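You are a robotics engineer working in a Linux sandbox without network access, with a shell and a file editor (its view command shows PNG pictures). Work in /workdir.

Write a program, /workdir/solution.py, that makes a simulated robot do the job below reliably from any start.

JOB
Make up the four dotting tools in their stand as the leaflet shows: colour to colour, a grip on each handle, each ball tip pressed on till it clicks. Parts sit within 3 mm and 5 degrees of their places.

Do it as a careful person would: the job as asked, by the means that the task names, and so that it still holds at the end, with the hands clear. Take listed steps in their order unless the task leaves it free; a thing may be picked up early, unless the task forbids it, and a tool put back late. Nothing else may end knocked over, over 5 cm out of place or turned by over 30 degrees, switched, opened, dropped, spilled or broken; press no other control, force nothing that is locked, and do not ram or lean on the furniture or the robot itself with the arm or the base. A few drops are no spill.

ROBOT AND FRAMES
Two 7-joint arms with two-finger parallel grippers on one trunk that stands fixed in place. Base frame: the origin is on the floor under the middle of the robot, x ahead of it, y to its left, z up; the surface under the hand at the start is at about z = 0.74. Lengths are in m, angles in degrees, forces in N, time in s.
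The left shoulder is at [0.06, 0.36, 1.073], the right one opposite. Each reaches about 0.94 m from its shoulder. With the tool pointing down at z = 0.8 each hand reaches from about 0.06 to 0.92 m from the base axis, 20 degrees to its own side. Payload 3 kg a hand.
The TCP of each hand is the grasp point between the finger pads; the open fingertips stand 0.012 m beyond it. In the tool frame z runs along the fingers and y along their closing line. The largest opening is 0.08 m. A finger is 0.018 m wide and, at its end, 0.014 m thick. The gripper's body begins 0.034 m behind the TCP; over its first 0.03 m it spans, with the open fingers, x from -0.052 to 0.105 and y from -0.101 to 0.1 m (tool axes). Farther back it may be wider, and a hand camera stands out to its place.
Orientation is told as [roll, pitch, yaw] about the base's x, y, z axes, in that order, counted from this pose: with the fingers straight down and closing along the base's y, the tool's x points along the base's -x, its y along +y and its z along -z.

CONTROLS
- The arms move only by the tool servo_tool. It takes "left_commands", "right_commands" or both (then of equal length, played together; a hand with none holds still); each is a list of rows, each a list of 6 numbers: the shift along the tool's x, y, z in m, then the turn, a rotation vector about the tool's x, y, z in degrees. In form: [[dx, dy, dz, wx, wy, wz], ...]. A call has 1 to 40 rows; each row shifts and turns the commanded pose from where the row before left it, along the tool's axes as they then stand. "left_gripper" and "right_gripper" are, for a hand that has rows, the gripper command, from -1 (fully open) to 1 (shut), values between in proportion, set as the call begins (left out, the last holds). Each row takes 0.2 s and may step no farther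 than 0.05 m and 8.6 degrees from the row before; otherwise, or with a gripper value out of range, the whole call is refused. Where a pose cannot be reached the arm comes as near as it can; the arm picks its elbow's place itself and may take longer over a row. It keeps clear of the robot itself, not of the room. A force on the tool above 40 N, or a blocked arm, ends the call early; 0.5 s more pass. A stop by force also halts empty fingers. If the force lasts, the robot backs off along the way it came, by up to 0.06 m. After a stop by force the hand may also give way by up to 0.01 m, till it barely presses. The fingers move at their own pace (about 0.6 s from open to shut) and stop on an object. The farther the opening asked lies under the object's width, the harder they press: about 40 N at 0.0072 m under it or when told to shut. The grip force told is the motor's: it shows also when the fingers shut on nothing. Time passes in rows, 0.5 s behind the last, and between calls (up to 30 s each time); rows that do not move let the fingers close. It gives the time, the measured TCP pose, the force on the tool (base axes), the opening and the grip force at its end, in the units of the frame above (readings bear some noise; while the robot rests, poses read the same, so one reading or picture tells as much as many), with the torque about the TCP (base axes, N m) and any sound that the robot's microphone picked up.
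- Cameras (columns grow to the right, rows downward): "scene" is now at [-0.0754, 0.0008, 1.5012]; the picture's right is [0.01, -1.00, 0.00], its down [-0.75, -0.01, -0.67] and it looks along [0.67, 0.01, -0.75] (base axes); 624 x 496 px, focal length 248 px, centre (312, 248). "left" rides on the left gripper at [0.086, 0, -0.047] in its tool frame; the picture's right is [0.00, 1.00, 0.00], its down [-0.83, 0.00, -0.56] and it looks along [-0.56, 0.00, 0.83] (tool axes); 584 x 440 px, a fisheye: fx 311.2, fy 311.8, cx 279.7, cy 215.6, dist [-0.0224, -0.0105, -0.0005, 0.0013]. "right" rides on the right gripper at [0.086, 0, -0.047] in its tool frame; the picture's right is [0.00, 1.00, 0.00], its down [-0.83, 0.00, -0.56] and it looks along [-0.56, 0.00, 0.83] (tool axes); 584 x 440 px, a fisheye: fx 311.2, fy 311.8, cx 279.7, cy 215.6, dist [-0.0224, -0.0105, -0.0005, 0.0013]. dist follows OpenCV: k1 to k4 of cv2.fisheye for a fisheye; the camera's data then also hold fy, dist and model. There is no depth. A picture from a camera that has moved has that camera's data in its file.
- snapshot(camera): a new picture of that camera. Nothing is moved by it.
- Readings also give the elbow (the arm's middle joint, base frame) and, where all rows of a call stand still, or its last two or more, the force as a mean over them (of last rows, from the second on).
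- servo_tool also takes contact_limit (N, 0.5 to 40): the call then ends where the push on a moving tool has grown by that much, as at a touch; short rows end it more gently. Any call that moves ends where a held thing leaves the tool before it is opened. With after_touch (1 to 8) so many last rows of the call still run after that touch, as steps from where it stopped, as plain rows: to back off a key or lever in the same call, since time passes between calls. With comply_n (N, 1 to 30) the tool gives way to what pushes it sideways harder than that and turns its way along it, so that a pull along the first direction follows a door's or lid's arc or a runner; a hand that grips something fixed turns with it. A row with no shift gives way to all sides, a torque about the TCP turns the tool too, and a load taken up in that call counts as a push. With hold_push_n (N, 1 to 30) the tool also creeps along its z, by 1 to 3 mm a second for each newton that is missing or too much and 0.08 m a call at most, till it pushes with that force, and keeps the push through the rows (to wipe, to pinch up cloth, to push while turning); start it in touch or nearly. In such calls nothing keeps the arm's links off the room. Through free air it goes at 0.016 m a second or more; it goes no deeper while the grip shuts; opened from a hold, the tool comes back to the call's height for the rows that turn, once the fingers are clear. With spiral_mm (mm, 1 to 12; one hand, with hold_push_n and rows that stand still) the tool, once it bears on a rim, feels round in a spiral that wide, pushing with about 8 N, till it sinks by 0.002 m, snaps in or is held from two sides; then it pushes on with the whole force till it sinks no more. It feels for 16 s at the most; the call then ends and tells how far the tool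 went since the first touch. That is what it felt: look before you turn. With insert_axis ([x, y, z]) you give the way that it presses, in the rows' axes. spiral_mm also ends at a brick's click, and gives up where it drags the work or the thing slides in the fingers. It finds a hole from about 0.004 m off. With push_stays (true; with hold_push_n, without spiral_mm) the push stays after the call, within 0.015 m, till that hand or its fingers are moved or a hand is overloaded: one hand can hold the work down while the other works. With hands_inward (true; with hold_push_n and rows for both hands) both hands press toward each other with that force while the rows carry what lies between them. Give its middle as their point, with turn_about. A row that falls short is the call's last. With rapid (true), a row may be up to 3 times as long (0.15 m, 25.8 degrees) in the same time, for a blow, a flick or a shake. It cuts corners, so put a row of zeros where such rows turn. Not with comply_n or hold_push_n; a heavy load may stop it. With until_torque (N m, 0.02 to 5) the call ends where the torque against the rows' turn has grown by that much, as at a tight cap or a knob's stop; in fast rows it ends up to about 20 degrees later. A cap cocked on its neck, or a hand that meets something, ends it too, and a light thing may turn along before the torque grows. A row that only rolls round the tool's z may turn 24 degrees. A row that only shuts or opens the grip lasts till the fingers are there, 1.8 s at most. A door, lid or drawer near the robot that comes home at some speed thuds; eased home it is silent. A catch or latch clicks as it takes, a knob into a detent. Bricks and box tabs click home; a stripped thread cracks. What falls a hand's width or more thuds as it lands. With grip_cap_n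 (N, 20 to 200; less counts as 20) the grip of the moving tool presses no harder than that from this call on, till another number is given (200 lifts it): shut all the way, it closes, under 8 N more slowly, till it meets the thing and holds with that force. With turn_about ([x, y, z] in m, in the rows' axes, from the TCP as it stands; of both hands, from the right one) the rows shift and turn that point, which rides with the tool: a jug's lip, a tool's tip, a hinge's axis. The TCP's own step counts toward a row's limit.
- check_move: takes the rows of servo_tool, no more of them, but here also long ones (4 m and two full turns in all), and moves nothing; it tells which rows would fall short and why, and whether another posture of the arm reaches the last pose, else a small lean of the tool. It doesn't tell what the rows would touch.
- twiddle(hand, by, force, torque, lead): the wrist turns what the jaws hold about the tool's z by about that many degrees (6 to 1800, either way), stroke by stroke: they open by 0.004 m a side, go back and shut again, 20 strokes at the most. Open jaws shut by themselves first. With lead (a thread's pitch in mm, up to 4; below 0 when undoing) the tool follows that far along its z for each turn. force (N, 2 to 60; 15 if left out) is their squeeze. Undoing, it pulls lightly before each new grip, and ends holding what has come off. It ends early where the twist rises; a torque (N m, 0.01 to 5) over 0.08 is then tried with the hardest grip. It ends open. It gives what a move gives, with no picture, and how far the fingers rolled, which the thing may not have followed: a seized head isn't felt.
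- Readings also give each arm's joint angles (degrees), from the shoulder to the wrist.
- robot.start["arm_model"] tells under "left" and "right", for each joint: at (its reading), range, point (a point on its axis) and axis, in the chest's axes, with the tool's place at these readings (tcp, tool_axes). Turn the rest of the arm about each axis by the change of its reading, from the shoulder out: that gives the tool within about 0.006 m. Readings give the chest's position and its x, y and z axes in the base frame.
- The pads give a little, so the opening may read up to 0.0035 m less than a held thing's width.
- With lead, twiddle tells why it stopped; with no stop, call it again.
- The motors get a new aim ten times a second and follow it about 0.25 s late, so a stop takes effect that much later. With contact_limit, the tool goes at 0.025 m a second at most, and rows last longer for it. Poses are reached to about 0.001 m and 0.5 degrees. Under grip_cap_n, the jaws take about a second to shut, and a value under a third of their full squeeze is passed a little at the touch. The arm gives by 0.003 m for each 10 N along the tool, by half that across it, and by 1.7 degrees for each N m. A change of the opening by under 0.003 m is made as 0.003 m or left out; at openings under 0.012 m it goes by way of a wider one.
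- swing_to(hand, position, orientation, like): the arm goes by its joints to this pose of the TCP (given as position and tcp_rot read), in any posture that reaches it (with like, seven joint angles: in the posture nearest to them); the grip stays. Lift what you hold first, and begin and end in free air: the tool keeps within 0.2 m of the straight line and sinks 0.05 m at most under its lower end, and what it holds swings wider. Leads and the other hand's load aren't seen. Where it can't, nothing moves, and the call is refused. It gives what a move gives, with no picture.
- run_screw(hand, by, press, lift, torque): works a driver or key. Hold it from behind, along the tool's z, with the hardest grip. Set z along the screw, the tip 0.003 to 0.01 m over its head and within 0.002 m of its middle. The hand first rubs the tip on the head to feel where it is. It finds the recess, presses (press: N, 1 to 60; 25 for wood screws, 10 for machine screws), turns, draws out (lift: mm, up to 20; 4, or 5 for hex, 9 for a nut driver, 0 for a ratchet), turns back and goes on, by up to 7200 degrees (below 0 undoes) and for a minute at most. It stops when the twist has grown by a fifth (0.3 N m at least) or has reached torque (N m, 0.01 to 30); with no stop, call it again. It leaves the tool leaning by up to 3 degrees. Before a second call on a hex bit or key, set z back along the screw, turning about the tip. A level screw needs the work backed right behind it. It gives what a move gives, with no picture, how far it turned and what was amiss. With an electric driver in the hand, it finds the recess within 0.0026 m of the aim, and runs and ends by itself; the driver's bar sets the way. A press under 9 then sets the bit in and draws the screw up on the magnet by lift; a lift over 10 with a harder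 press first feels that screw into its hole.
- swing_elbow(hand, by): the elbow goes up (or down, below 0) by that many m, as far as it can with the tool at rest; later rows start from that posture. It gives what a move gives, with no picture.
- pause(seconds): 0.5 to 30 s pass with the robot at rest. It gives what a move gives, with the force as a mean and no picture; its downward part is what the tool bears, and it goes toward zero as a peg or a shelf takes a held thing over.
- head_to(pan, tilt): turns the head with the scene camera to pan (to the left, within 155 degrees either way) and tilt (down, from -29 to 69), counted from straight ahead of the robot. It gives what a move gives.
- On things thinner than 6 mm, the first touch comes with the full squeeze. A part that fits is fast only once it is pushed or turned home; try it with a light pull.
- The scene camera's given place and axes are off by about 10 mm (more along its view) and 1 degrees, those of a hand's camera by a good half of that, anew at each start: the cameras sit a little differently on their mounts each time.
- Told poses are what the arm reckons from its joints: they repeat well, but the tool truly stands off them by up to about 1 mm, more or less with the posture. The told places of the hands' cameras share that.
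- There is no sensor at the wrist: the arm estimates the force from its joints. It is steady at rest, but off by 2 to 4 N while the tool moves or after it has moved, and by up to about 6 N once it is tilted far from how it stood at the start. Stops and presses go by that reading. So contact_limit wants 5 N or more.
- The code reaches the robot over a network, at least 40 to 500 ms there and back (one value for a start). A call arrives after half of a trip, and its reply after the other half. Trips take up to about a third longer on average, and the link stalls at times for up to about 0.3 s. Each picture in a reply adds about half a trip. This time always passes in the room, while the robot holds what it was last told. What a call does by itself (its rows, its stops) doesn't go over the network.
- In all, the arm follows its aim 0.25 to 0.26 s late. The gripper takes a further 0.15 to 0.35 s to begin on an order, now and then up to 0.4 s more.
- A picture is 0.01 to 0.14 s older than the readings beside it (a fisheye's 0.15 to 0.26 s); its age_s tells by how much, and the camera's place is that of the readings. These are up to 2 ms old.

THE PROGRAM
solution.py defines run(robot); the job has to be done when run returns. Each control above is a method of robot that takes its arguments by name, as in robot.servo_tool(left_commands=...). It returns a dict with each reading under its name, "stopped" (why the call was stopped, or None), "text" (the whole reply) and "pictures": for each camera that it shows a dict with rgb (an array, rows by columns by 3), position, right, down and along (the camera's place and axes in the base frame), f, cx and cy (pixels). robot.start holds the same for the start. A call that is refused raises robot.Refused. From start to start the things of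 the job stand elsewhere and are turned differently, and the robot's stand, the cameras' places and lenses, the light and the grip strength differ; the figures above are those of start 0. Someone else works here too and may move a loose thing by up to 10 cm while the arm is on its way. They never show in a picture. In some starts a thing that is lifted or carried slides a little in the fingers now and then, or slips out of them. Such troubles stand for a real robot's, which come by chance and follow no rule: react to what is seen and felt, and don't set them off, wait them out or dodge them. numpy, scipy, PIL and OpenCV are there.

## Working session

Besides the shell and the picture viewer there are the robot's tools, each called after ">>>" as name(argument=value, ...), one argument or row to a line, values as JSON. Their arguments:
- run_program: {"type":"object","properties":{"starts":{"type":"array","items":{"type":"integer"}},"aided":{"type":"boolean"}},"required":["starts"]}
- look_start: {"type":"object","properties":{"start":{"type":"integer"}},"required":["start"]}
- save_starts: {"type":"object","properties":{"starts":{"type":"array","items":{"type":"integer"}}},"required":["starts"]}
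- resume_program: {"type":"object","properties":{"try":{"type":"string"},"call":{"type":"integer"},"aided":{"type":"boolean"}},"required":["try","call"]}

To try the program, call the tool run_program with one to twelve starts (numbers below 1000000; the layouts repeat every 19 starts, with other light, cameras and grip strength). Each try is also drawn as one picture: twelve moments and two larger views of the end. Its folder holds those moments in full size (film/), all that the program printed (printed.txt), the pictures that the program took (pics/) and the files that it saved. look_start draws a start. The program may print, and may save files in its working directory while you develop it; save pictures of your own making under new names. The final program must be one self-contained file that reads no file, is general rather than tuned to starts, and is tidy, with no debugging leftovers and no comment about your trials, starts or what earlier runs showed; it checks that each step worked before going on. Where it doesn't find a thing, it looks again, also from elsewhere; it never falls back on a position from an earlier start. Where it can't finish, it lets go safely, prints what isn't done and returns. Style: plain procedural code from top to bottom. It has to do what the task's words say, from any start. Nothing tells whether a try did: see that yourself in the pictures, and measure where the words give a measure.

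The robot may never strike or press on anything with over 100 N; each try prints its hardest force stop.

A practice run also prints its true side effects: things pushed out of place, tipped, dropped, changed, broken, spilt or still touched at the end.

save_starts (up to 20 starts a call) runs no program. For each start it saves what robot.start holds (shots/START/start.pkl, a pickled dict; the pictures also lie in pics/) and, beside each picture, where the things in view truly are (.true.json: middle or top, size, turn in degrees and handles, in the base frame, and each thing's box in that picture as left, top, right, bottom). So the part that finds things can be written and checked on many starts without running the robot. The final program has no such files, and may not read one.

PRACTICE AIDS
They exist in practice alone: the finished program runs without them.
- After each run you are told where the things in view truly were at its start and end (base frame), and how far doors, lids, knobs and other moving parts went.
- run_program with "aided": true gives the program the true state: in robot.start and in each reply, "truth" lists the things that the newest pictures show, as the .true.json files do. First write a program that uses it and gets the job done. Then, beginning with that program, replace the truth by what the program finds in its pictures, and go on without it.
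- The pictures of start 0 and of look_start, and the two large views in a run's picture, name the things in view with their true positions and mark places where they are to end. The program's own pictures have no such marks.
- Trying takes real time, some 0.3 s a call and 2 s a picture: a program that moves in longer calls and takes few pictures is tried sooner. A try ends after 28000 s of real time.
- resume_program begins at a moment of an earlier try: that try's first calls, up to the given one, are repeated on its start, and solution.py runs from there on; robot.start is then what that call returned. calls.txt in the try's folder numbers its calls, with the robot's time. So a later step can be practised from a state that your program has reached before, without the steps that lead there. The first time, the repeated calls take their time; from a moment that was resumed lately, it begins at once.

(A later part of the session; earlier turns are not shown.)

```bash
cd /workdir && ls && wc -l src/*.py dev.py && cat src/a_head.py src/b_camera.py src/c_stand.py
```

```text
aided1.py
aided2.py
body.py
build.sh
data.py
dev.py
geo.py
jstat.py
lib.py
lib0.py
mont.py
mounts.pkl
o1.txt
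o2.txt
o3.txt
pics
runs
shots
slipcheck.py
solution.py
src
standfit.py
start0
t1.py
t2.py
t3.py
t4.py
t5.py
t6.py
tab.py
zoom.py
   53 src/a_head.py
   66 src/b_camera.py
  104 src/c_stand.py
  147 src/d_outline.py
   71 src/e_spot.py
  208 src/f_motion.py
  419 src/g_job.py
   60 dev.py
 1128 total
"""Makes up four dotting tools in their stand: handles first, then grips, then ball tips."""
import cv2
import numpy as np
from scipy.optimize import least_squares, minimize
from scipy.spatial.transform import Rotation

UP = np.array([0.0, 0.0, 1.0])
TABLE = 0.74
COLOURS = ["red", "yellow", "green", "blue"]
SIDE = {"left": 1, "right": -1}
OTHER = {"left": "right", "right": "left"}

# The stand: four holes in a row, each in a painted flower of dots (count, ring radius, first angle, dot radius).
STAND_TOP = 0.778
HOLE_PITCH = 0.06
FLOWER = [(12, 0.0115, 0, 0.0024), (12, 0.0185, 15, 0.0038)]

KINDS = ["handle", "grip", "tip"]
SEAT = {"handle": -0.028, "grip": 0.034, "tip": 0.064}
ENTRY = {"handle": 0.0, "grip": 0.073, "tip": 0.073}
GRASP_HEIGHT = {"handle": 0.08, "grip": 0.021, "tip": 0.015}
BODY_GRASP = 0.032
GLIMPSE = {"handle": 0.35, "grip": 0.35, "tip": 0.22}
UPPER_ARM, FOREARM, WRIST_OFFSET, WRIST_BACK = 0.3266, 0.3928, 0.088, 0.207
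HAND_BOXES = np.array([((-0.02, -0.103, -0.1), (0.02, 0.103, -0.034)), ((-0.053, -0.017, -0.087), (-0.02, 0.017, -0.046)),
                       ((0.02, -0.022, -0.075), (0.105, 0.022, -0.034)), ((-0.05, -0.05, -0.25), (0.05, 0.05, -0.1)),
                       ((-0.011, -0.046, -0.034), (0.011, 0.046, -0.008)), ((-0.009, -0.031, -0.008), (0.009, 0.031, 0.012))])
OPEN = 0.03
CRUISE = 0.93
PARKED = np.array([0.6, 0.42, 0.98])
TILTS = [0, 10, 20, 30, 40]
RELAY_COST = 8
LOOKOUTS = np.array([(0.62, 0.27), (0.62, -0.29), (0.62, 0.01), (0.74, 0.3), (0.74, -0.3), (0.74, -0.01),
                     (0.5, 0.15), (0.5, -0.15), (0.6, 0.48), (0.6, -0.46)])

S = {}


def unit(v):
    return v / (np.linalg.norm(v, axis=-1, keepdims=True) + 1e-12)


def turn(rotation_vector):
    return cv2.Rodrigues(np.asarray(rotation_vector, float))[0]


def heading(degrees):
    return np.array([np.cos(np.radians(degrees)), np.sin(np.radians(degrees)), 0.0])


def bearing(v):
    return np.degrees(np.arctan2(v[1], v[0]))


# ---------------------------------------------------------------- cameras

def make_view(picture, mount):
    """A hand camera's picture, with the camera's place corrected for how it really sits on its mount."""
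    u, _, v = np.linalg.svd(np.column_stack([picture["right"], picture["down"], picture["along"]]))
    view = dict(picture, told=(np.array(picture["position"], float), u @ v))
    view["rgb"] = cv2.GaussianBlur(picture["rgb"].astype(np.float32), (0, 0), 0.6)
    return remounted(view, mount)


def remounted(view, mount):
    position, frame = view["told"]
    return dict(view, position=position + frame @ mount[:3], frame=frame @ turn(mount[3:]))


def project(view, points):
    q = (points - view["position"]) @ view["frame"]
    r = np.hypot(q[..., 0], q[..., 1]) + 1e-12
    angle = np.minimum(np.arctan2(r, q[..., 2]), 1.5)
    k, square = view["dist"], angle * angle
    scale = angle * (1 + square * (k[0] + square * (k[1] + square * (k[2] + square * k[3])))) / r
    return np.stack([view["cx"] + view["f"] * scale * q[..., 0], view["cy"] + view["fy"] * scale * q[..., 1]], -1)


def in_picture(view, pixels, margin=3):
    height, width = view["rgb"].shape[:2]
    u, v = pixels[..., 0], pixels[..., 1]
    inside_lens = np.hypot(u - view["cx"], v - view["cy"]) < view["f"] - margin
    return (u > margin) & (u < width - 1 - margin) & (v > margin) & (v < height - 1 - margin) & inside_lens


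def sample(image, pixels):
    """The image's values at an array of pixel places of any shape."""
    flat = pixels.reshape(-1, 2).astype(np.float32)
    padded = np.pad(flat, ((0, 1024 - len(flat) % 1024), (0, 0))).reshape(-1, 1024, 2)
    values = cv2.remap(image, padded, None, cv2.INTER_LINEAR).reshape((-1,) + image.shape[2:])
    return values[:len(flat)].reshape(pixels.shape[:-1] + image.shape[2:])


def plane_grid(centre, half, cell):
    """Points of a level square round centre; the first index runs along x, the second along y."""
    steps = np.arange(-round(half / cell), round(half / cell) + 1) * cell
    return centre + np.stack(np.meshgrid(steps, steps, [0.0], indexing="ij"), -1)[:, :, 0]


def purity(rgb, colour):
    """How far the colour's own channels stand out above the others, as a share of the brightness."""
    r, g, b = rgb[..., 0], rgb[..., 1], rgb[..., 2]
    if colour == "red":
        lead = r - np.maximum(g, b)
    elif colour == "yellow":
        lead = np.minimum(r, g) - b
    elif colour == "green":
        lead = g - np.maximum(r, b)
    else:
        lead = b - np.maximum(r, g)
    return lead / (np.maximum(np.maximum(r, g), b) + 12)


def likeness(rgb, colour):
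    """From 0 to 1: how much these pixels look like that paint."""
    low, high = PURITY[colour]
    return np.clip((purity(rgb, colour) - low) / (high - low), 0, 1)

PURITY = {"red": (0.3, 0.55), "yellow": (0.35, 0.55), "green": (0.12, 0.3), "blue": (0.2, 0.4)}

# ---------------------------------------------------------------- the stand
# Its pose is (x, y, z, yaw): the middle of the row of holes, and the direction from red to blue.

def on_stand(stand, points):
    return stand[:3] + points @ turn(UP * np.radians(stand[3])).T


def hole(stand, colour):
    return on_stand(stand, np.array([(COLOURS.index(colour) - 1.5) * HOLE_PITCH, 0, 0]))


def flower_dots():
    """Every painted dot: its place on the stand, its radius and the number of its colour."""
    dots = [(np.array([(i - 1.5) * HOLE_PITCH, 0, 0]) + ring * heading(first + k * 360 / count), size, i)
            for i in range(4) for count, ring, first, size in FLOWER for k in range(count)]
    return [np.array(column) for column in zip(*dots)]


def stand_guess(view, around, half):
    """The best match for the row of four flowers near a place."""
    cell = 0.002
    grid = plane_grid(np.r_[around[:2], STAND_TOP], half, cell)
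    top = sample(view["rgb"], project(view, grid))
    distance = np.linalg.norm(plane_grid(np.zeros(3), 0.032, cell), axis=-1)
    ring, rest = (distance > 0.009) & (distance < 0.022), (distance > 0.025) & (distance < 0.032)
    kernel = (ring / ring.sum() - rest / rest.sum()).astype(np.float32)
    maps = [cv2.filter2D(likeness(top, colour), -1, kernel) for colour in COLOURS]
    roots = [np.sqrt(np.maximum(cv2.dilate(m, np.ones((5, 5))), 0)) for m in maps]
    best = (-1, 0, 0)
    for yaw in range(0, 360, 3):
        total = 0
        for i, root in enumerate(roots):
            dx, dy = np.round(heading(yaw)[:2] * (i - 1.5) * HOLE_PITCH / cell)
            total = total + cv2.warpAffine(root, np.array([[1, 0, -dy], [0, 1, -dx]]), root.shape, flags=cv2.INTER_NEAREST)
        best = max(best, (total.max(), yaw, total.argmax()))
    stand = np.r_[grid.reshape(-1, 3)[best[2]], best[1]]
    pixels, seen = [], []
    for colour, strength in zip(COLOURS, maps):
        near = np.where(np.linalg.norm(grid - hole(stand, colour), axis=-1) < 0.014, strength, 0)
        weight = np.maximum(near - 0.8 * near.max(), 0)[..., None]
        if near.max() > 0.15:
            pixels.append(project(view, (grid * weight).sum((0, 1)) / weight.sum()))
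            seen.append([(COLOURS.index(colour) - 1.5) * HOLE_PITCH, 0, 0])
    if len(seen) < 2:
        return None
    return stand_through(view, stand, np.array(seen), np.array(pixels), 2.0)


def stand_through(view, stand, points, pixels, noise):
    """The stand's pose that puts these of its points on these pixels."""
    def misfit(x):
        return np.r_[(project(view, on_stand(x, points)) - pixels).ravel() / noise, (x[2] - STAND_TOP) / 0.01]
    return least_squares(misfit, stand, loss="cauchy", x_scale=[1e-3, 1e-3, 1e-3, 1]).x


def measure_dots(view, stand):
    """The dots that show near where this pose puts them: their places on the stand, and their pixels."""
    places, sizes, numbers = flower_dots()
    patch = plane_grid(np.zeros(3), 1.2, 0.15).reshape(-1, 3)
    spread = np.linalg.norm(patch, axis=1)
    window = np.clip((1.2 - spread) / 0.15, 0, 1)
    bright = view["rgb"].max(2)
    found = places.copy()
    for _ in range(10):
        values = sample(bright, project(view, on_stand(stand, found[:, None] + sizes[:, None, None] * patch)))
        weight = np.maximum(values - 0.55 * np.percentile(values, 90, axis=1, keepdims=True), 0) * window + 1e-6
        found = found + 1.5 * sizes[:, None] * (weight @ patch) / weight.sum(1, keepdims=True)
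    pixels = project(view, on_stand(stand, found))
    core, rim = values[:, spread < 0.6].mean(1), values[:, (spread > 1.05) & (spread < 1.25)].mean(1)
    paint = sample(view["rgb"], pixels)
    painted = np.choose(numbers, [likeness(paint, colour) for colour in COLOURS]) > 0.3
    good = in_picture(view, pixels, 8) & painted & (rim < 0.85 * core) & (np.linalg.norm(found - places, axis=1) < 0.003)
    return places[good], pixels[good]


def fit_stand(view, stand):
    """Refines a pose on the dots. Gives it with the dots that agree, or None if too few do."""
    for noise in (1.0, 0.5, 0.3):
        points, pixels = measure_dots(view, stand)
        if len(points) < 16:
            return None
        stand = stand_through(view, stand, points, pixels, noise)
    agree = np.linalg.norm(project(view, on_stand(stand, points)) - pixels, axis=1) < 1.5
    if agree.sum() < max(16, 0.6 * len(points)) or np.ptp(points[agree, 0]) < 0.06 or abs(stand[2] - STAND_TOP) > 0.02:
        return None
    return stand, points[agree], pixels[agree]


def find_stand(view, around, half):
    guess = stand_guess(view, around, half)
    return None if guess is None else fit_stand(view, guess)


def solve_mount(sightings, stand):
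    """How a camera sits on its hand, from several views of the stand. Gives the mount, the stand and the misfit."""
    def misfit(x):
        level = turn(np.r_[x[10:], 0])
        rows = [project(remounted(view, x[:6]), x[6:9] + (on_stand(x[6:10], points) - x[6:9]) @ level) - pixels
                for view, points, pixels in sightings]
        return np.r_[np.concatenate(rows).ravel() / 0.3, x[:3] / 0.005, x[3:6] / 0.015, (x[8] - STAND_TOP) / 0.0002, x[10:] / 0.001]
    fit = least_squares(misfit, np.r_[np.zeros(6), stand, 0, 0], x_scale=[1e-3] * 9 + [0.3, 1e-3, 1e-3])
    return fit.x[:6], fit.x[6:10], 0.3 * np.median(np.abs(fit.fun))
```

```bash
cd /workdir && cat src/d_outline.py src/e_spot.py
```

```text
# ---------------------------------------------------------------- the parts' shapes, and fitting them to pictures
# A part is a dict: kind, colour, base (the middle of its lower end) and axis (toward its upper end).

def profile(part):
    """The part's turned outline: rows of height, radius and whether the stretch up to the next row is painted."""
    if part["kind"] == "handle":
        rows = HANDLE
    elif part["kind"] == "grip":
        rows = GRIP
    else:
        radius = BALL_RADIUS[part["colour"]]
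        rows = TIP + [(TIP_STEM + radius * (1 + np.sin(a)), radius * np.cos(a), 0) for a in np.radians(np.arange(-45, 91, 22.5))]
    return np.array(rows, float) * [0.001, 0.001, 1]


def length(part):
    return profile(part)[-1, 0]


def along(part, height):
    return part["base"] + height * part["axis"]


def across(axis, toward):
    """A frame whose z is the axis and whose x points as nearly as it can the given way."""
    x = unit(toward - axis * (toward @ axis))
    return np.column_stack([x, np.cross(axis, x), axis])


def outline(part, view):
    """Points on the part's edges as this view shows them, with the edges' directions and whether paint ends there."""
    shape = profile(part)
    frame = across(part["axis"], view["position"] - part["base"] + 1e-6)
    eye = (view["position"] - part["base"]) @ frame
    steps = np.diff(shape[:, :2], axis=0)
    normals = unit(np.column_stack([steps[:, 0], -steps[:, 1]]))
    points, tangents, painted = [], [], []

    def facing(i, angle):
        return normals[i, 0] * (eye[0] * np.cos(angle) - shape[i, 1]) + normals[i, 1] * (eye[2] - shape[i, 0]) > 0

    for i, (height, radius, paint) in enumerate(shape[:-1]):
        if i > 0:
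            angle = np.linspace(-np.pi, np.pi, max(8, int(radius / 0.0002)), endpoint=False)
            below, above = facing(i - 1, angle), facing(i, angle)
            angle = angle[(below != above) | (below & above & (shape[i - 1, 2] != paint))]
            points.append(np.column_stack([radius * np.cos(angle), radius * np.sin(angle), np.full(len(angle), height)]))
            tangents.append(np.column_stack([-np.sin(angle), np.cos(angle), np.zeros(len(angle))]))
            painted.append(np.full(len(angle), 1 in (paint, shape[i - 1, 2])))
        count = int(np.linalg.norm(steps[i]) / 0.0016)
        if count and normals[i, 0] > 0.1:
            cosine = (radius - normals[i, 1] * (eye[2] - height) / normals[i, 0]) / max(eye[0], 1e-6)
            for angle in np.arccos(cosine) * np.array([-1, 1]) if abs(cosine) < 1 else []:
                lift = np.array([[0, 0, 1], [np.cos(angle), np.sin(angle), 0]])
                points.append((shape[i, :2] + (np.arange(count)[:, None] + 0.5) / count * steps[i]) @ lift)
                tangents.append(np.tile(unit(steps[i] @ lift), (count, 1)))
                painted.append(np.full(count, paint == 1))
    points, tangents, painted = (np.concatenate(column) for column in (points, tangents, painted))
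    ray = points[:, None] + unit(eye - points)[:, None] * np.geomspace(0.0004, 0.08, 30)[:, None]
    inside = np.hypot(ray[..., 0], ray[..., 1]) < np.interp(ray[..., 2], shape[:, 0], shape[:, 1], 0, 0) - 0.0001
    points, tangents = part["base"] + points @ frame.T, tangents @ frame.T
    shown = ~inside.any(1) & ~hidden(view, points) & in_picture(view, project(view, points))
    if part.get("sunk"):
        shown &= (points - part["base"]) @ part["axis"] > part["sunk"]
    return points[shown], tangents[shown], painted[shown]


def hidden(view, points):
    """Which points lie behind a finger."""
    blocked = np.zeros(len(points), bool)
    for position, frame, opening in view["hands"]:
        start, way = (view["position"] - position) @ frame, (points - view["position"]) @ frame + 1e-9
        inner = opening / 2 - 0.001
        for side in (-1, 1):
            for low, high in (((-0.01, inner, -0.009), (0.01, inner + 0.016, 0.013)), ((-0.012, inner + 0.005, -0.04), (0.012, inner + 0.03, -0.005))):
                cuts = np.sort([(np.multiply(corner, (1, side, 1)) - start) / way for corner in (low, high)], axis=0)
                enter, leave = cuts[0].max(1), cuts[1].min(1)
                blocked |= (enter < leave) & (enter < 1) & (leave > 0)
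    return blocked


def edges_near(part, view, reach):
    """For each point of the outline, the likeliest edge within reach pixels: points, normals, pixels and strengths."""
    points, tangents, painted = outline(part, view)
    pixels = project(view, points)
    run = unit(project(view, points + 1e-4 * tangents) - pixels)
    normals = run[:, ::-1] * [1, -1]
    offsets = np.arange(-reach - 3, reach + 3.01, 0.5)
    line = pixels[:, None] + normals[:, None] * offsets[:, None]
    values = sum(sample(view["rgb"], line + run[:, None] * k) for k in (-1, 0, 1)) / 3
    contrast = np.linalg.norm(values[:, 7:-3] - values[:, 3:-7], axis=2) / (15 + np.linalg.norm(values, axis=2).mean(1, keepdims=True))
    if part["colour"]:
        paint = likeness(values, part["colour"])
        contrast = contrast * np.where(painted[:, None], 0.15 + np.abs(paint[:, 10:] - paint[:, :-10]), 1)
    offsets = offsets[5:-5]
    peak = (contrast[:, 1:-1] >= contrast[:, :-2]) & (contrast[:, 1:-1] >= contrast[:, 2:])
    best = 1 + np.argmax(peak * np.sqrt(contrast[:, 1:-1]) * np.exp(-(offsets[1:-1] / reach) ** 2), axis=1)
    rows = np.arange(len(points))
    before, top, after = (contrast[rows, best + k] for k in (-1, 0, 1))
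    shift = offsets[best] + np.clip(0.25 * (after - before) / (2 * top - before - after + 1e-6), -0.25, 0.25)
    strength = peak[rows, best - 1] * top ** 2 / (top ** 2 + 0.08 ** 2)
    return points, normals, pixels + normals * shift[:, None], strength, shift


def fit_part(views, guess, sideways, spread, pivot=0.0, starts=((0, 0, 0, 0, 0),)):
    """Moves a guessed part till its outline lies on the pictures' edges.

    spread tells how far off the guess may be: sideways, across that, along the axis (m, at the height pivot),
    and in its lean sideways and across that (radians). The result's "match" is the share of its outline that shows.
    """
    frame, spread = across(guess["axis"], sideways), np.array(spread, float)

    def posed(x):
        shift = x * spread
        axis = unit(frame @ np.r_[shift[3:], 1])
        return dict(guess, base=along(guess, pivot) + frame @ shift[:3] - pivot * axis, axis=axis)

    fits = []
    for start in starts:
        x = np.array(start, float)
        for reach in (7, 5, 4, 3, 2, 2):
            part, slopes, gaps, strengths = posed(x), [], [], []
            for view in views:
                points, normals, _, strength, shift = edges_near(part, view, reach)
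                arm = points - along(part, pivot)
                moves = [np.tile(frame[:, k], (len(points), 1)) for k in range(3)] + [np.cross(frame[:, 1], arm), np.cross(arm, frame[:, 0])]
                slopes.append(np.column_stack([((project(view, points + 1e-5 * m) - project(view, points)) * normals).sum(1) / 1e-5 for m in moves]))
                gaps.append(shift)
                strengths.append(strength)
            slopes, gaps, strengths = np.concatenate(slopes) * spread, np.concatenate(gaps), np.concatenate(strengths)
            step = np.zeros(5)
            for scale in (reach, reach / 2, reach / 4):
                weight = strengths / (1 + ((gaps - slopes @ step) / scale) ** 2) ** 2 / EDGE_NOISE ** 2
                step = np.linalg.solve(slopes.T @ (weight[:, None] * slopes) + np.eye(5), slopes.T @ (weight * gaps) - x)
            x = x + step
        match = (strengths * np.exp(-(gaps - slopes @ step) ** 2)).sum() / max(len(gaps), 20)
        fits.append(dict(posed(x), match=match, stray=np.linalg.norm(x)))
    return max(fits, key=lambda fit: fit["match"] - 0.003 * fit["stray"] ** 2)

EDGE_NOISE = 1.5
HANDLE = [(0, 0, 1), (0, 5.1, 1), (1.4, 6.5, 1), (61.8, 6.5, 1), (62.1, 6.2, 1), (62.1, 4.6, 0), (91.1, 4.6, 0),
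          (92.4, 3.6, 0), (92.4, 3.1, 2), (100.3, 2.9, 2), (101, 2.2, 2), (101, 0, 2)]
GRIP = [(0, 0, 2), (0, 4.9, 0), (0, 8.8, 0), (28.8, 8.8, 0), (28.8, 4.9, 2), (28.8, 0, 2)]
TIP = [(0, 0, 2), (0, 3.5, 1), (0, 7.1, 1), (16.6, 7.1, 1), (16.6, 6.2, 0), (23, 2.0, 0), (33.7, 1.0, 0)]
TIP_STEM = 33.8
BALL_RADIUS = {"red": 1.5, "yellow": 2.5, "green": 4, "blue": 6}

# ---------------------------------------------------------------- spotting loose parts

def upright(kind, colour, place, floor=TABLE + 0.003):
    return dict(kind=kind, colour=colour, base=np.r_[place[:2], floor], axis=UP)


def lying(kind, colour, place, middle, yaw, height):
    return dict(kind=kind, colour=colour, base=np.r_[place[:2], height] - middle * heading(yaw), axis=heading(yaw))


def is_upright(part):
    return part["axis"][2] > 0.7


def middle(part):
    return along(part, length(part) / 2)


def paint_guesses(view, kind, colour, around, half):
    """Guesses from patches of that colour which have about the size of a handle's body or a tip's collar."""
    grid = plane_grid(np.r_[around[:2], TABLE + 0.013], half, 0.001)
    pixels = project(view, grid)
    patches = (likeness(sample(view["rgb"], pixels), colour) > 0.4) & in_picture(view, pixels)
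    patches = cv2.morphologyEx(patches.astype(np.uint8), cv2.MORPH_CLOSE, np.ones((3, 3)))
    count, labels, stats, _ = cv2.connectedComponentsWithStats(patches)
    low, high = (350, 2200) if kind == "handle" else (35, 600)
    guesses = []
    for label in range(1, count):
        if not low < stats[label, cv2.CC_STAT_AREA] < high:
            continue
        points = grid[labels == label]
        centre = points.mean(0)
        sizes, directions = np.linalg.eigh(np.cov(points[:, :2].T))
        if kind == "handle" and 0.04 < np.sqrt(12 * sizes[1]) < 0.09:
            guesses += [lying(kind, colour, centre, 0.031, bearing(directions[:, 1]) + flip, centre[2] + 0.002) for flip in (0, 180)]
        elif kind == "tip" and np.sqrt(12 * sizes[1]) < 0.04:
            guesses.append(upright(kind, colour, centre, TABLE + 0.005))
    return guesses


def ring_guesses(view, around, half):
    """Guesses from grey rings with a dark middle, as the top of a standing grip is."""
    grid = plane_grid(np.r_[around[:2], TABLE + 0.033], half, 0.001)
    pixels = project(view, grid)
    top = sample(view["rgb"], pixels)
    grey, tone = np.log(top.min(2) + 8), np.log(top.max(2) + 8)
    ring = [cv2.warpAffine(grey, np.c_[np.eye(2), 6.8 * heading(a)[:2]], grey.shape) for a in range(0, 360, 30)]
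    strength = (np.sort(ring, axis=0)[1] - cv2.GaussianBlur(tone, (0, 0), 1.8)) * in_picture(view, pixels, 12)
    peaks = np.argwhere((strength == cv2.dilate(strength, np.ones((11, 11)))) & (strength > 0.12))
    peaks = sorted(peaks, key=lambda p: -strength[tuple(p)])[:16]
    return [upright("grip", None, grid[tuple(p)], TABLE + 0.004) for p in peaks]


def fit_loose(views, guess, slack):
    """Fits a part that stands or lies by itself, from a guess that may be off by slack."""
    if is_upright(guess):
        sideways, spread = heading(0), [slack, slack, 0.003, 0.006, 0.006]
        nudges = [(0, 0, 0, 0, 0), (1, 0, 0, 0, 0), (-1, 0, 0, 0, 0), (0, 1, 0, 0, 0), (0, -1, 0, 0, 0)]
    else:
        sideways, spread = np.cross(UP, guess["axis"]), [slack, 0.005, slack, slack / length(guess) * 2, 0.01]
        nudges = [(0, 0, 0, 0, 0), (0, 0, 1, 0, 0), (0, 0, -1, 0, 0), (0, -1.5, 0, 0, 0)]
    return fit_part(views, guess, sideways, spread, length(guess) / 3, nudges)


def spot(view, kind, colour, around, half):
    """The loose parts of this sort that the view seems to show near a place, the clearest first."""
    guesses = ring_guesses(view, around, half) if kind == "grip" else paint_guesses(view, kind, colour, around, half)
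    fits = [fit_loose([view], guess, 0.003) for guess in guesses]
    return sorted(fits, key=lambda fit: -fit["match"])
```

```bash
cd /workdir && cat src/f_motion.py dev.py build.sh
```

```text
# ---------------------------------------------------------------- moving the arms
# A hand's pose is (position, [roll, pitch, yaw]). Yaw is counted on past 180, so it also tells how the wrist is wound.

class Setback(Exception):
    """A step did not work."""


def axes(angles):
    return Rotation.from_euler("xyz", angles, degrees=True).as_matrix() * [-1, 1, -1]


def angles_of(frame):
    return Rotation.from_matrix(frame * [-1, 1, -1]).as_euler("xyz", degrees=True)


def measured(hand):
    angles = np.array(S["reply"][hand + "_tcp_rot"], float)
    if hand in S["aim"]:
        angles[2] += 360 * np.round((S["aim"][hand][1][2] - angles[2]) / 360)
    return np.array(S["reply"][hand + "_position"], float), angles


def opening_of(hand):
    return S["reply"][hand + "_grip_width"]


def rows_between(start, goal, step):
    """Rows that carry the wrist along a straight line while the tool turns, each with the pose it leads to."""
    (p0, a0), (p1, a1) = start, goal
    z0, z1 = axes(a0)[:, 2], axes(a1)[:, 2]
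    count = int(max(1, np.ceil(np.linalg.norm(p1 - p0) / step), np.ceil(np.abs(a1 - a0).max() / 8)))
    while True:
        rows, last, last_frame = [], p0, axes(a0)
        for share in np.arange(1, count + 1) / count:
            angles = a0 + share * (a1 - a0)
            frame = axes(angles)
            position = p0 + share * (p1 - p0) + WRIST_BACK * (frame[:, 2] - z0 - share * (z1 - z0)) * [1, 1, 0]
            row = np.r_[(position - last) @ last_frame, np.degrees(Rotation.from_matrix(last_frame.T @ frame).as_rotvec())]
            rows.append((row, (position, angles)))
            last, last_frame = position, frame
        if all(np.linalg.norm(row[:3]) <= 1.001 * step and np.linalg.norm(row[3:]) <= 8.3 for row, _ in rows):
            return rows
        count += 1


def move(hand, poses, opening=None, step=0.035, **feel):
    """Goes through the poses. With options for feeling, tells whether it was stopped; without, a stop is a setback."""
    rows, last = [], S["aim"][hand]
    for position, angles in poses:
        goal = np.array(position, float), np.array(angles, float)
        rows += rows_between(last, goal, step)
        last = goal
    for first in range(0, len(rows), 40):
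        batch = rows[first:first + 40]
        order = {hand + "_commands": [row.tolist() for row, _ in batch]}
        if opening is not None:
            order[hand + "_gripper"] = float(1 - opening / 0.04)
        reply = S["reply"] = S["robot"].servo_tool(**order, **feel)
        wanted, reached = batch[-1][1], measured(hand)
        short = not feel and np.linalg.norm(reached[0] - wanted[0]) > 0.005
        if reply["stopped"] or short or "hold_push_n" in feel:
            S["aim"][hand] = reached
        else:
            S["aim"][hand] = wanted if feel else tuple(w + 0.25 * (r - w) for w, r in zip(wanted, reached))
        if reply["stopped"]:
            if not feel:
                raise Setback(f"the {hand} hand was stopped: {reply['stopped']}")
            return True
    if not feel and np.linalg.norm(reached[0] - wanted[0]) > 0.02:
        raise Setback(f"the {hand} hand did not get there")
    return False


def shift(hand, by, **options):
    position, angles = S["aim"][hand]
    return move(hand, [(position + by, angles)], **options)


def set_jaws(hand, opening):
    move(hand, [S["aim"][hand]] * 3, opening)


def settle(hand, position, angles):
    """Goes to a nearby pose and takes out what the joints' friction leaves."""
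    move(hand, [(position, angles)], step=0.012)
    for _ in range(3):
        error = position - measured(hand)[0]
        if np.linalg.norm(error[:2]) < 0.0005:
            break
        shift(hand, error, grip_cap_n=200)


def travel(hand, position, angles, opening=None, height=CRUISE):
    """Goes up, over and down, and comes to rest there."""
    here, turned = S["aim"][hand]
    level = max(height, min(here[2], position[2]))
    poses = [(np.r_[here[:2], level], turned)] if here[2] < level - 0.001 else []
    poses += [(np.r_[position[:2], max(level, position[2])], angles), (position, angles), (position, angles)]
    move(hand, poses, opening)


def park(hand):
    place = PARKED * [1, SIDE[hand], 1]
    if np.linalg.norm(S["aim"][hand][0] - place) > 0.02:
        travel(hand, place, [0, 0, 0], height=0.96)


def look(hand):
    view = make_view(S["robot"].snapshot(camera=hand)["pictures"][hand], S["mount"][hand])
    view["hands"] = [(measured(h)[0], axes(measured(h)[1]), opening_of(h)) for h in SIDE]
    return view


def to_tool(hand, part):
    position, angles = measured(hand)
    return dict(part, base=(part["base"] - position) @ axes(angles), axis=part["axis"] @ axes(angles))


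def to_room(hand, part):
    position, angles = measured(hand)
    return dict(part, base=position + axes(angles) @ part["base"], axis=axes(angles) @ part["axis"])


# ---------------------------------------------------------------- choosing poses

def shoulder(hand):
    return np.array([0.06, 0.36 * SIDE[hand], 1.073])


def strain(hand, position, angles):
    """How awkward a pose is for the arm with its elbow up: infinite beyond its reach or its wrist's range."""
    frame = axes(angles)
    tool = frame[:, 2]
    span = position - WRIST_BACK * tool - shoulder(hand)
    distance = np.linalg.norm(span) - 0.08
    bend = np.arccos(np.clip((distance ** 2 + FOREARM ** 2 - UPPER_ARM ** 2) / (2 * distance * FOREARM), -1, 1)) + 0.21
    forearm = across(unit(span), -UP) @ [np.sin(bend), 0, np.cos(bend)]
    outward = across(tool, forearm)[:, 0]
    reach = np.linalg.norm(span - WRIST_OFFSET * outward)
    wrist_bend = np.degrees(np.arccos(forearm @ tool))
    wound = -SIDE[hand] * np.degrees(np.arctan2(outward @ frame[:, 1], -outward @ frame[:, 0]))
    wound += 360 * np.round(((angles[2] - bearing(span)) * SIDE[hand] - wound) / 360)
    if not 0.24 < reach < 0.712 or not -200 < wound < 110:
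        return np.inf
    return ((max(0, reach - 0.67) / 0.025) ** 2 + (max(0, 20 - wrist_bend) / 12) ** 2
            + (max(0, wound - 70, -160 - wound) / 22) ** 2 + abs(wound) / 200)


def post(place, top, radius):
    """An upright obstacle, as a column of balls (x, y, z, radius)."""
    return [[place[0], place[1], z, radius] for z in np.arange(top - 0.7 * radius, TABLE, -0.006)]


def stand_posts(skip=None):
    """The stand, and what stands in it but for one colour, as obstacles."""
    stand = S["stand"]
    balls = [[*on_stand(stand, np.array([x, y, -0.008])), 0.008]
             for x in np.linspace(-0.118, 0.118, 21) for y in np.linspace(-0.038, 0.026, 6)]
    for colour, kinds in S["fitted"].items():
        if kinds and colour != skip:
            top = seated(kinds[-1] if "tip" in kinds else "handle", colour)
            balls += post(top["base"], along(top, length(top))[2], 0.008)
    return balls


def pose_cost(hand, position, angles, balls):
    """The strain of a pose, and more where the hand comes near an obstacle; infinite where it would touch one."""
    cost = strain(hand, position, angles)
    if cost == np.inf:
        return cost
    centres = (balls[:, :3] - position) @ axes(angles)
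    gap = min((np.linalg.norm(np.maximum(0, np.maximum(low - centres, centres - high)), axis=1) - balls[:, 3]).min()
              for low, high in HAND_BOXES)
    return cost + (max(0, 0.012 - gap) / 0.005) ** 2 if gap > 0.002 else np.inf


def best_yaw(hand, base, hold, balls):
    """The cheapest pose in which a part held like this stands upright with its base at that place: cost and pose."""
    balls = np.array(balls)
    poses = [upright_pose(base, hold, yaw) for yaw in range(-252, 253, 6)]
    return min(((pose_cost(hand, *pose, balls), pose) for pose in poses), key=lambda option: option[0])


def upright_pose(base, hold, yaw):
    x, y, z = hold["axis"] * [-1, 1, -1]
    angles = np.array([np.degrees(np.arctan2(y, z)), -np.degrees(np.arctan2(x, np.hypot(y, z))), yaw])
    return base - axes(angles) @ hold["base"], angles


def top_hold(kind, tilt):
    """A standing part in the tool's frame, when it is taken from above with the camera raised by tilt."""
    axis = axes([0, tilt, 0])[2]
    fingertips = 0.012 * np.cos(np.radians(tilt)) + 0.009 * np.sin(np.radians(tilt))
    return dict(base=-max(GRASP_HEIGHT[kind], fingertips + 0.002) * axis, axis=axis)


def seated(kind, colour):
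    """The part as it is to end."""
    part = dict(kind=kind, colour=None if kind == "grip" else colour, base=hole(S["stand"], colour) + UP * SEAT[kind], axis=UP)
    return dict(part, sunk=0.002 - SEAT[kind]) if kind == "handle" else part


def placing_costs(kind, colour):
    """For each hand and tilt of its hold, the cost of seating this part."""
    base, balls = seated(kind, colour)["base"], stand_posts(colour)
    return {(hand, tilt): best_yaw(hand, base, top_hold(kind, tilt), balls)[0] + tilt / 15 for hand in SIDE for tilt in TILTS}



# ---- development logging
import pickle, sys, traceback, builtins
LOG, OUT = [], []
def note(*a):
    OUT.append('%6.1f ' % S['reply']['t'] + ' '.join(map(str, a)))
def print(*a):
    builtins.print('%.0f' % S['reply']['t'], *[str(x)[:170] for x in a]); note('PRINT', *a)
def r_(v, k=1000, n=1): return np.round(np.asarray(v, float) * k, n).tolist()
def chain(k=2): return '<'.join(f.name for f in traceback.extract_stack()[:-k][::-1][:4] if f.name not in ('<lambda>', '<listcomp>', '<genexpr>'))
class Spy:
    def __init__(s, r): s.r = r; s.start = r.start; s.Refused = r.Refused
    def __getattr__(s, name):
        def call(**k):
            r = getattr(s.r, name)(**k)
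            if name == 'snapshot':
                LOG.append(dict(tag=chain(3), hand=k['camera'], pic=r['pictures'][k['camera']], truth=r.get('truth'), t=S['reply']['t'],
                                mount=S['mount'].get(k['camera']), hold=S['hold'], stand=S['stand'], fitted={c: list(v) for c, v in S['fitted'].items()},
                                pose={h: (S['reply'][h + '_position'], S['reply'][h + '_tcp_rot'], S['reply'][h + '_grip_width']) for h in SIDE}))
                note('PIC', len(LOG) - 1, k['camera'], LOG[-1]['tag'])
                if r.get('truth') and S['hold']:
                    p = to_room(S['hold']['hand'], S['hold']); c = [t for t in r['truth'] if p['kind'] in t['name'] and 'tray' not in t['name']]
                    if c:
                        t = min(c, key=lambda t: np.linalg.norm(t['centre'] - middle(p))); note('TRUTH held err', r_(middle(p) - t['centre']), 'tilt', t['tilt'])
            else:
                ex = [l[:150] for l in r['text'].split('\n') if l and not l.startswith(('t:', 'left_', 'right_', 'chest', 'head', 'stops so far'))]
                h = 'left' if 'left_commands' in k or k.get('hand') == 'left' else 'right'
                if name == 'check_move': note('check', ex)
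                else: OUT.append('%6.1f   %s %s %s %s j%s F%s w%s %s %s' % (r['t'], name[:5], h[0], r_(r[h + '_position']), r[h + '_tcp_rot'], r_(r[h + '_joint angles'], 1, 0), r[h + '_contact_force'], r_(r[h + '_grip_width']), chain(), ex or ''))
            return r
        return call
def _wrap(name, show):
    f = globals()[name]
    def g(*a, **k):
        r = f(*a, **k)
        note(name.upper(), show(r, *a, **k)); return r
    globals()[name] = g
def _p(p): return '%s %s base%s axis%s m=%.2f s=%.1f' % (p['kind'], p['colour'], r_(p['base']), r_(p['axis'], 57.3), p.get('match', -1), p.get('stray', -1))
def _fp(r, views, guess, *a, **k): return chain() + ' n%d ' % len(views) + _p(r) + ' d' + str(r_(r['base'] - guess['base']))
_fit_part = fit_part
def fit_part(views, guess, *a, **k):
    r = _fit_part(views, guess, *a, **k)
    if 'spot' not in chain(): note('FIT', _fp(r, views, guess))
    return r
_wrap('spot', lambda r, v, kind, c, *a: '%s %s ' % (kind, c) + str([(r_(middle(p), 1000, 0), round(p['match'], 2), is_upright(p)) for p in r[:6]]).replace('np.float64', '').replace('np.', ''))
_wrap('solve_mount', lambda r, *a: '%s %s stand %s misfit %.2f' % (r_(r[0][:3]), r_(r[0][3:], 57.3, 2), np.round(r[1], 4), r[2]))
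_wrap('fit_stand', lambda r, *a: r and '%s %.2f n=%d' % (r_(r[0][:3]), r[0][3], len(r[1])))
_wrap('choose_grasp', lambda r, *a: r)
_wrap('check_hold', lambda r, *a: _p(S['hold']))
_wrap('height_over_seat', lambda r, *a: r_(r))
_wrap('shows_seated', lambda r, *a: r)
_fit_on = fit_on
def fit_on(kind, colour):
    note('=====', kind, colour); return _fit_on(kind, colour)
_run = run
def run(robot):
    try: _run(Spy(robot))
    finally:
        pickle.dump(LOG, open('log.pkl', 'wb')); open('out.txt', 'w').write('\n'.join(OUT))
#!/bin/bash
cd /workdir; cat src/*.py > solution.py
if [ "$1" != final ]; then cat dev.py >> solution.py; fi
python3 -m pyflakes solution.py 2>/dev/null; python3 -c "import solution" && echo built
```

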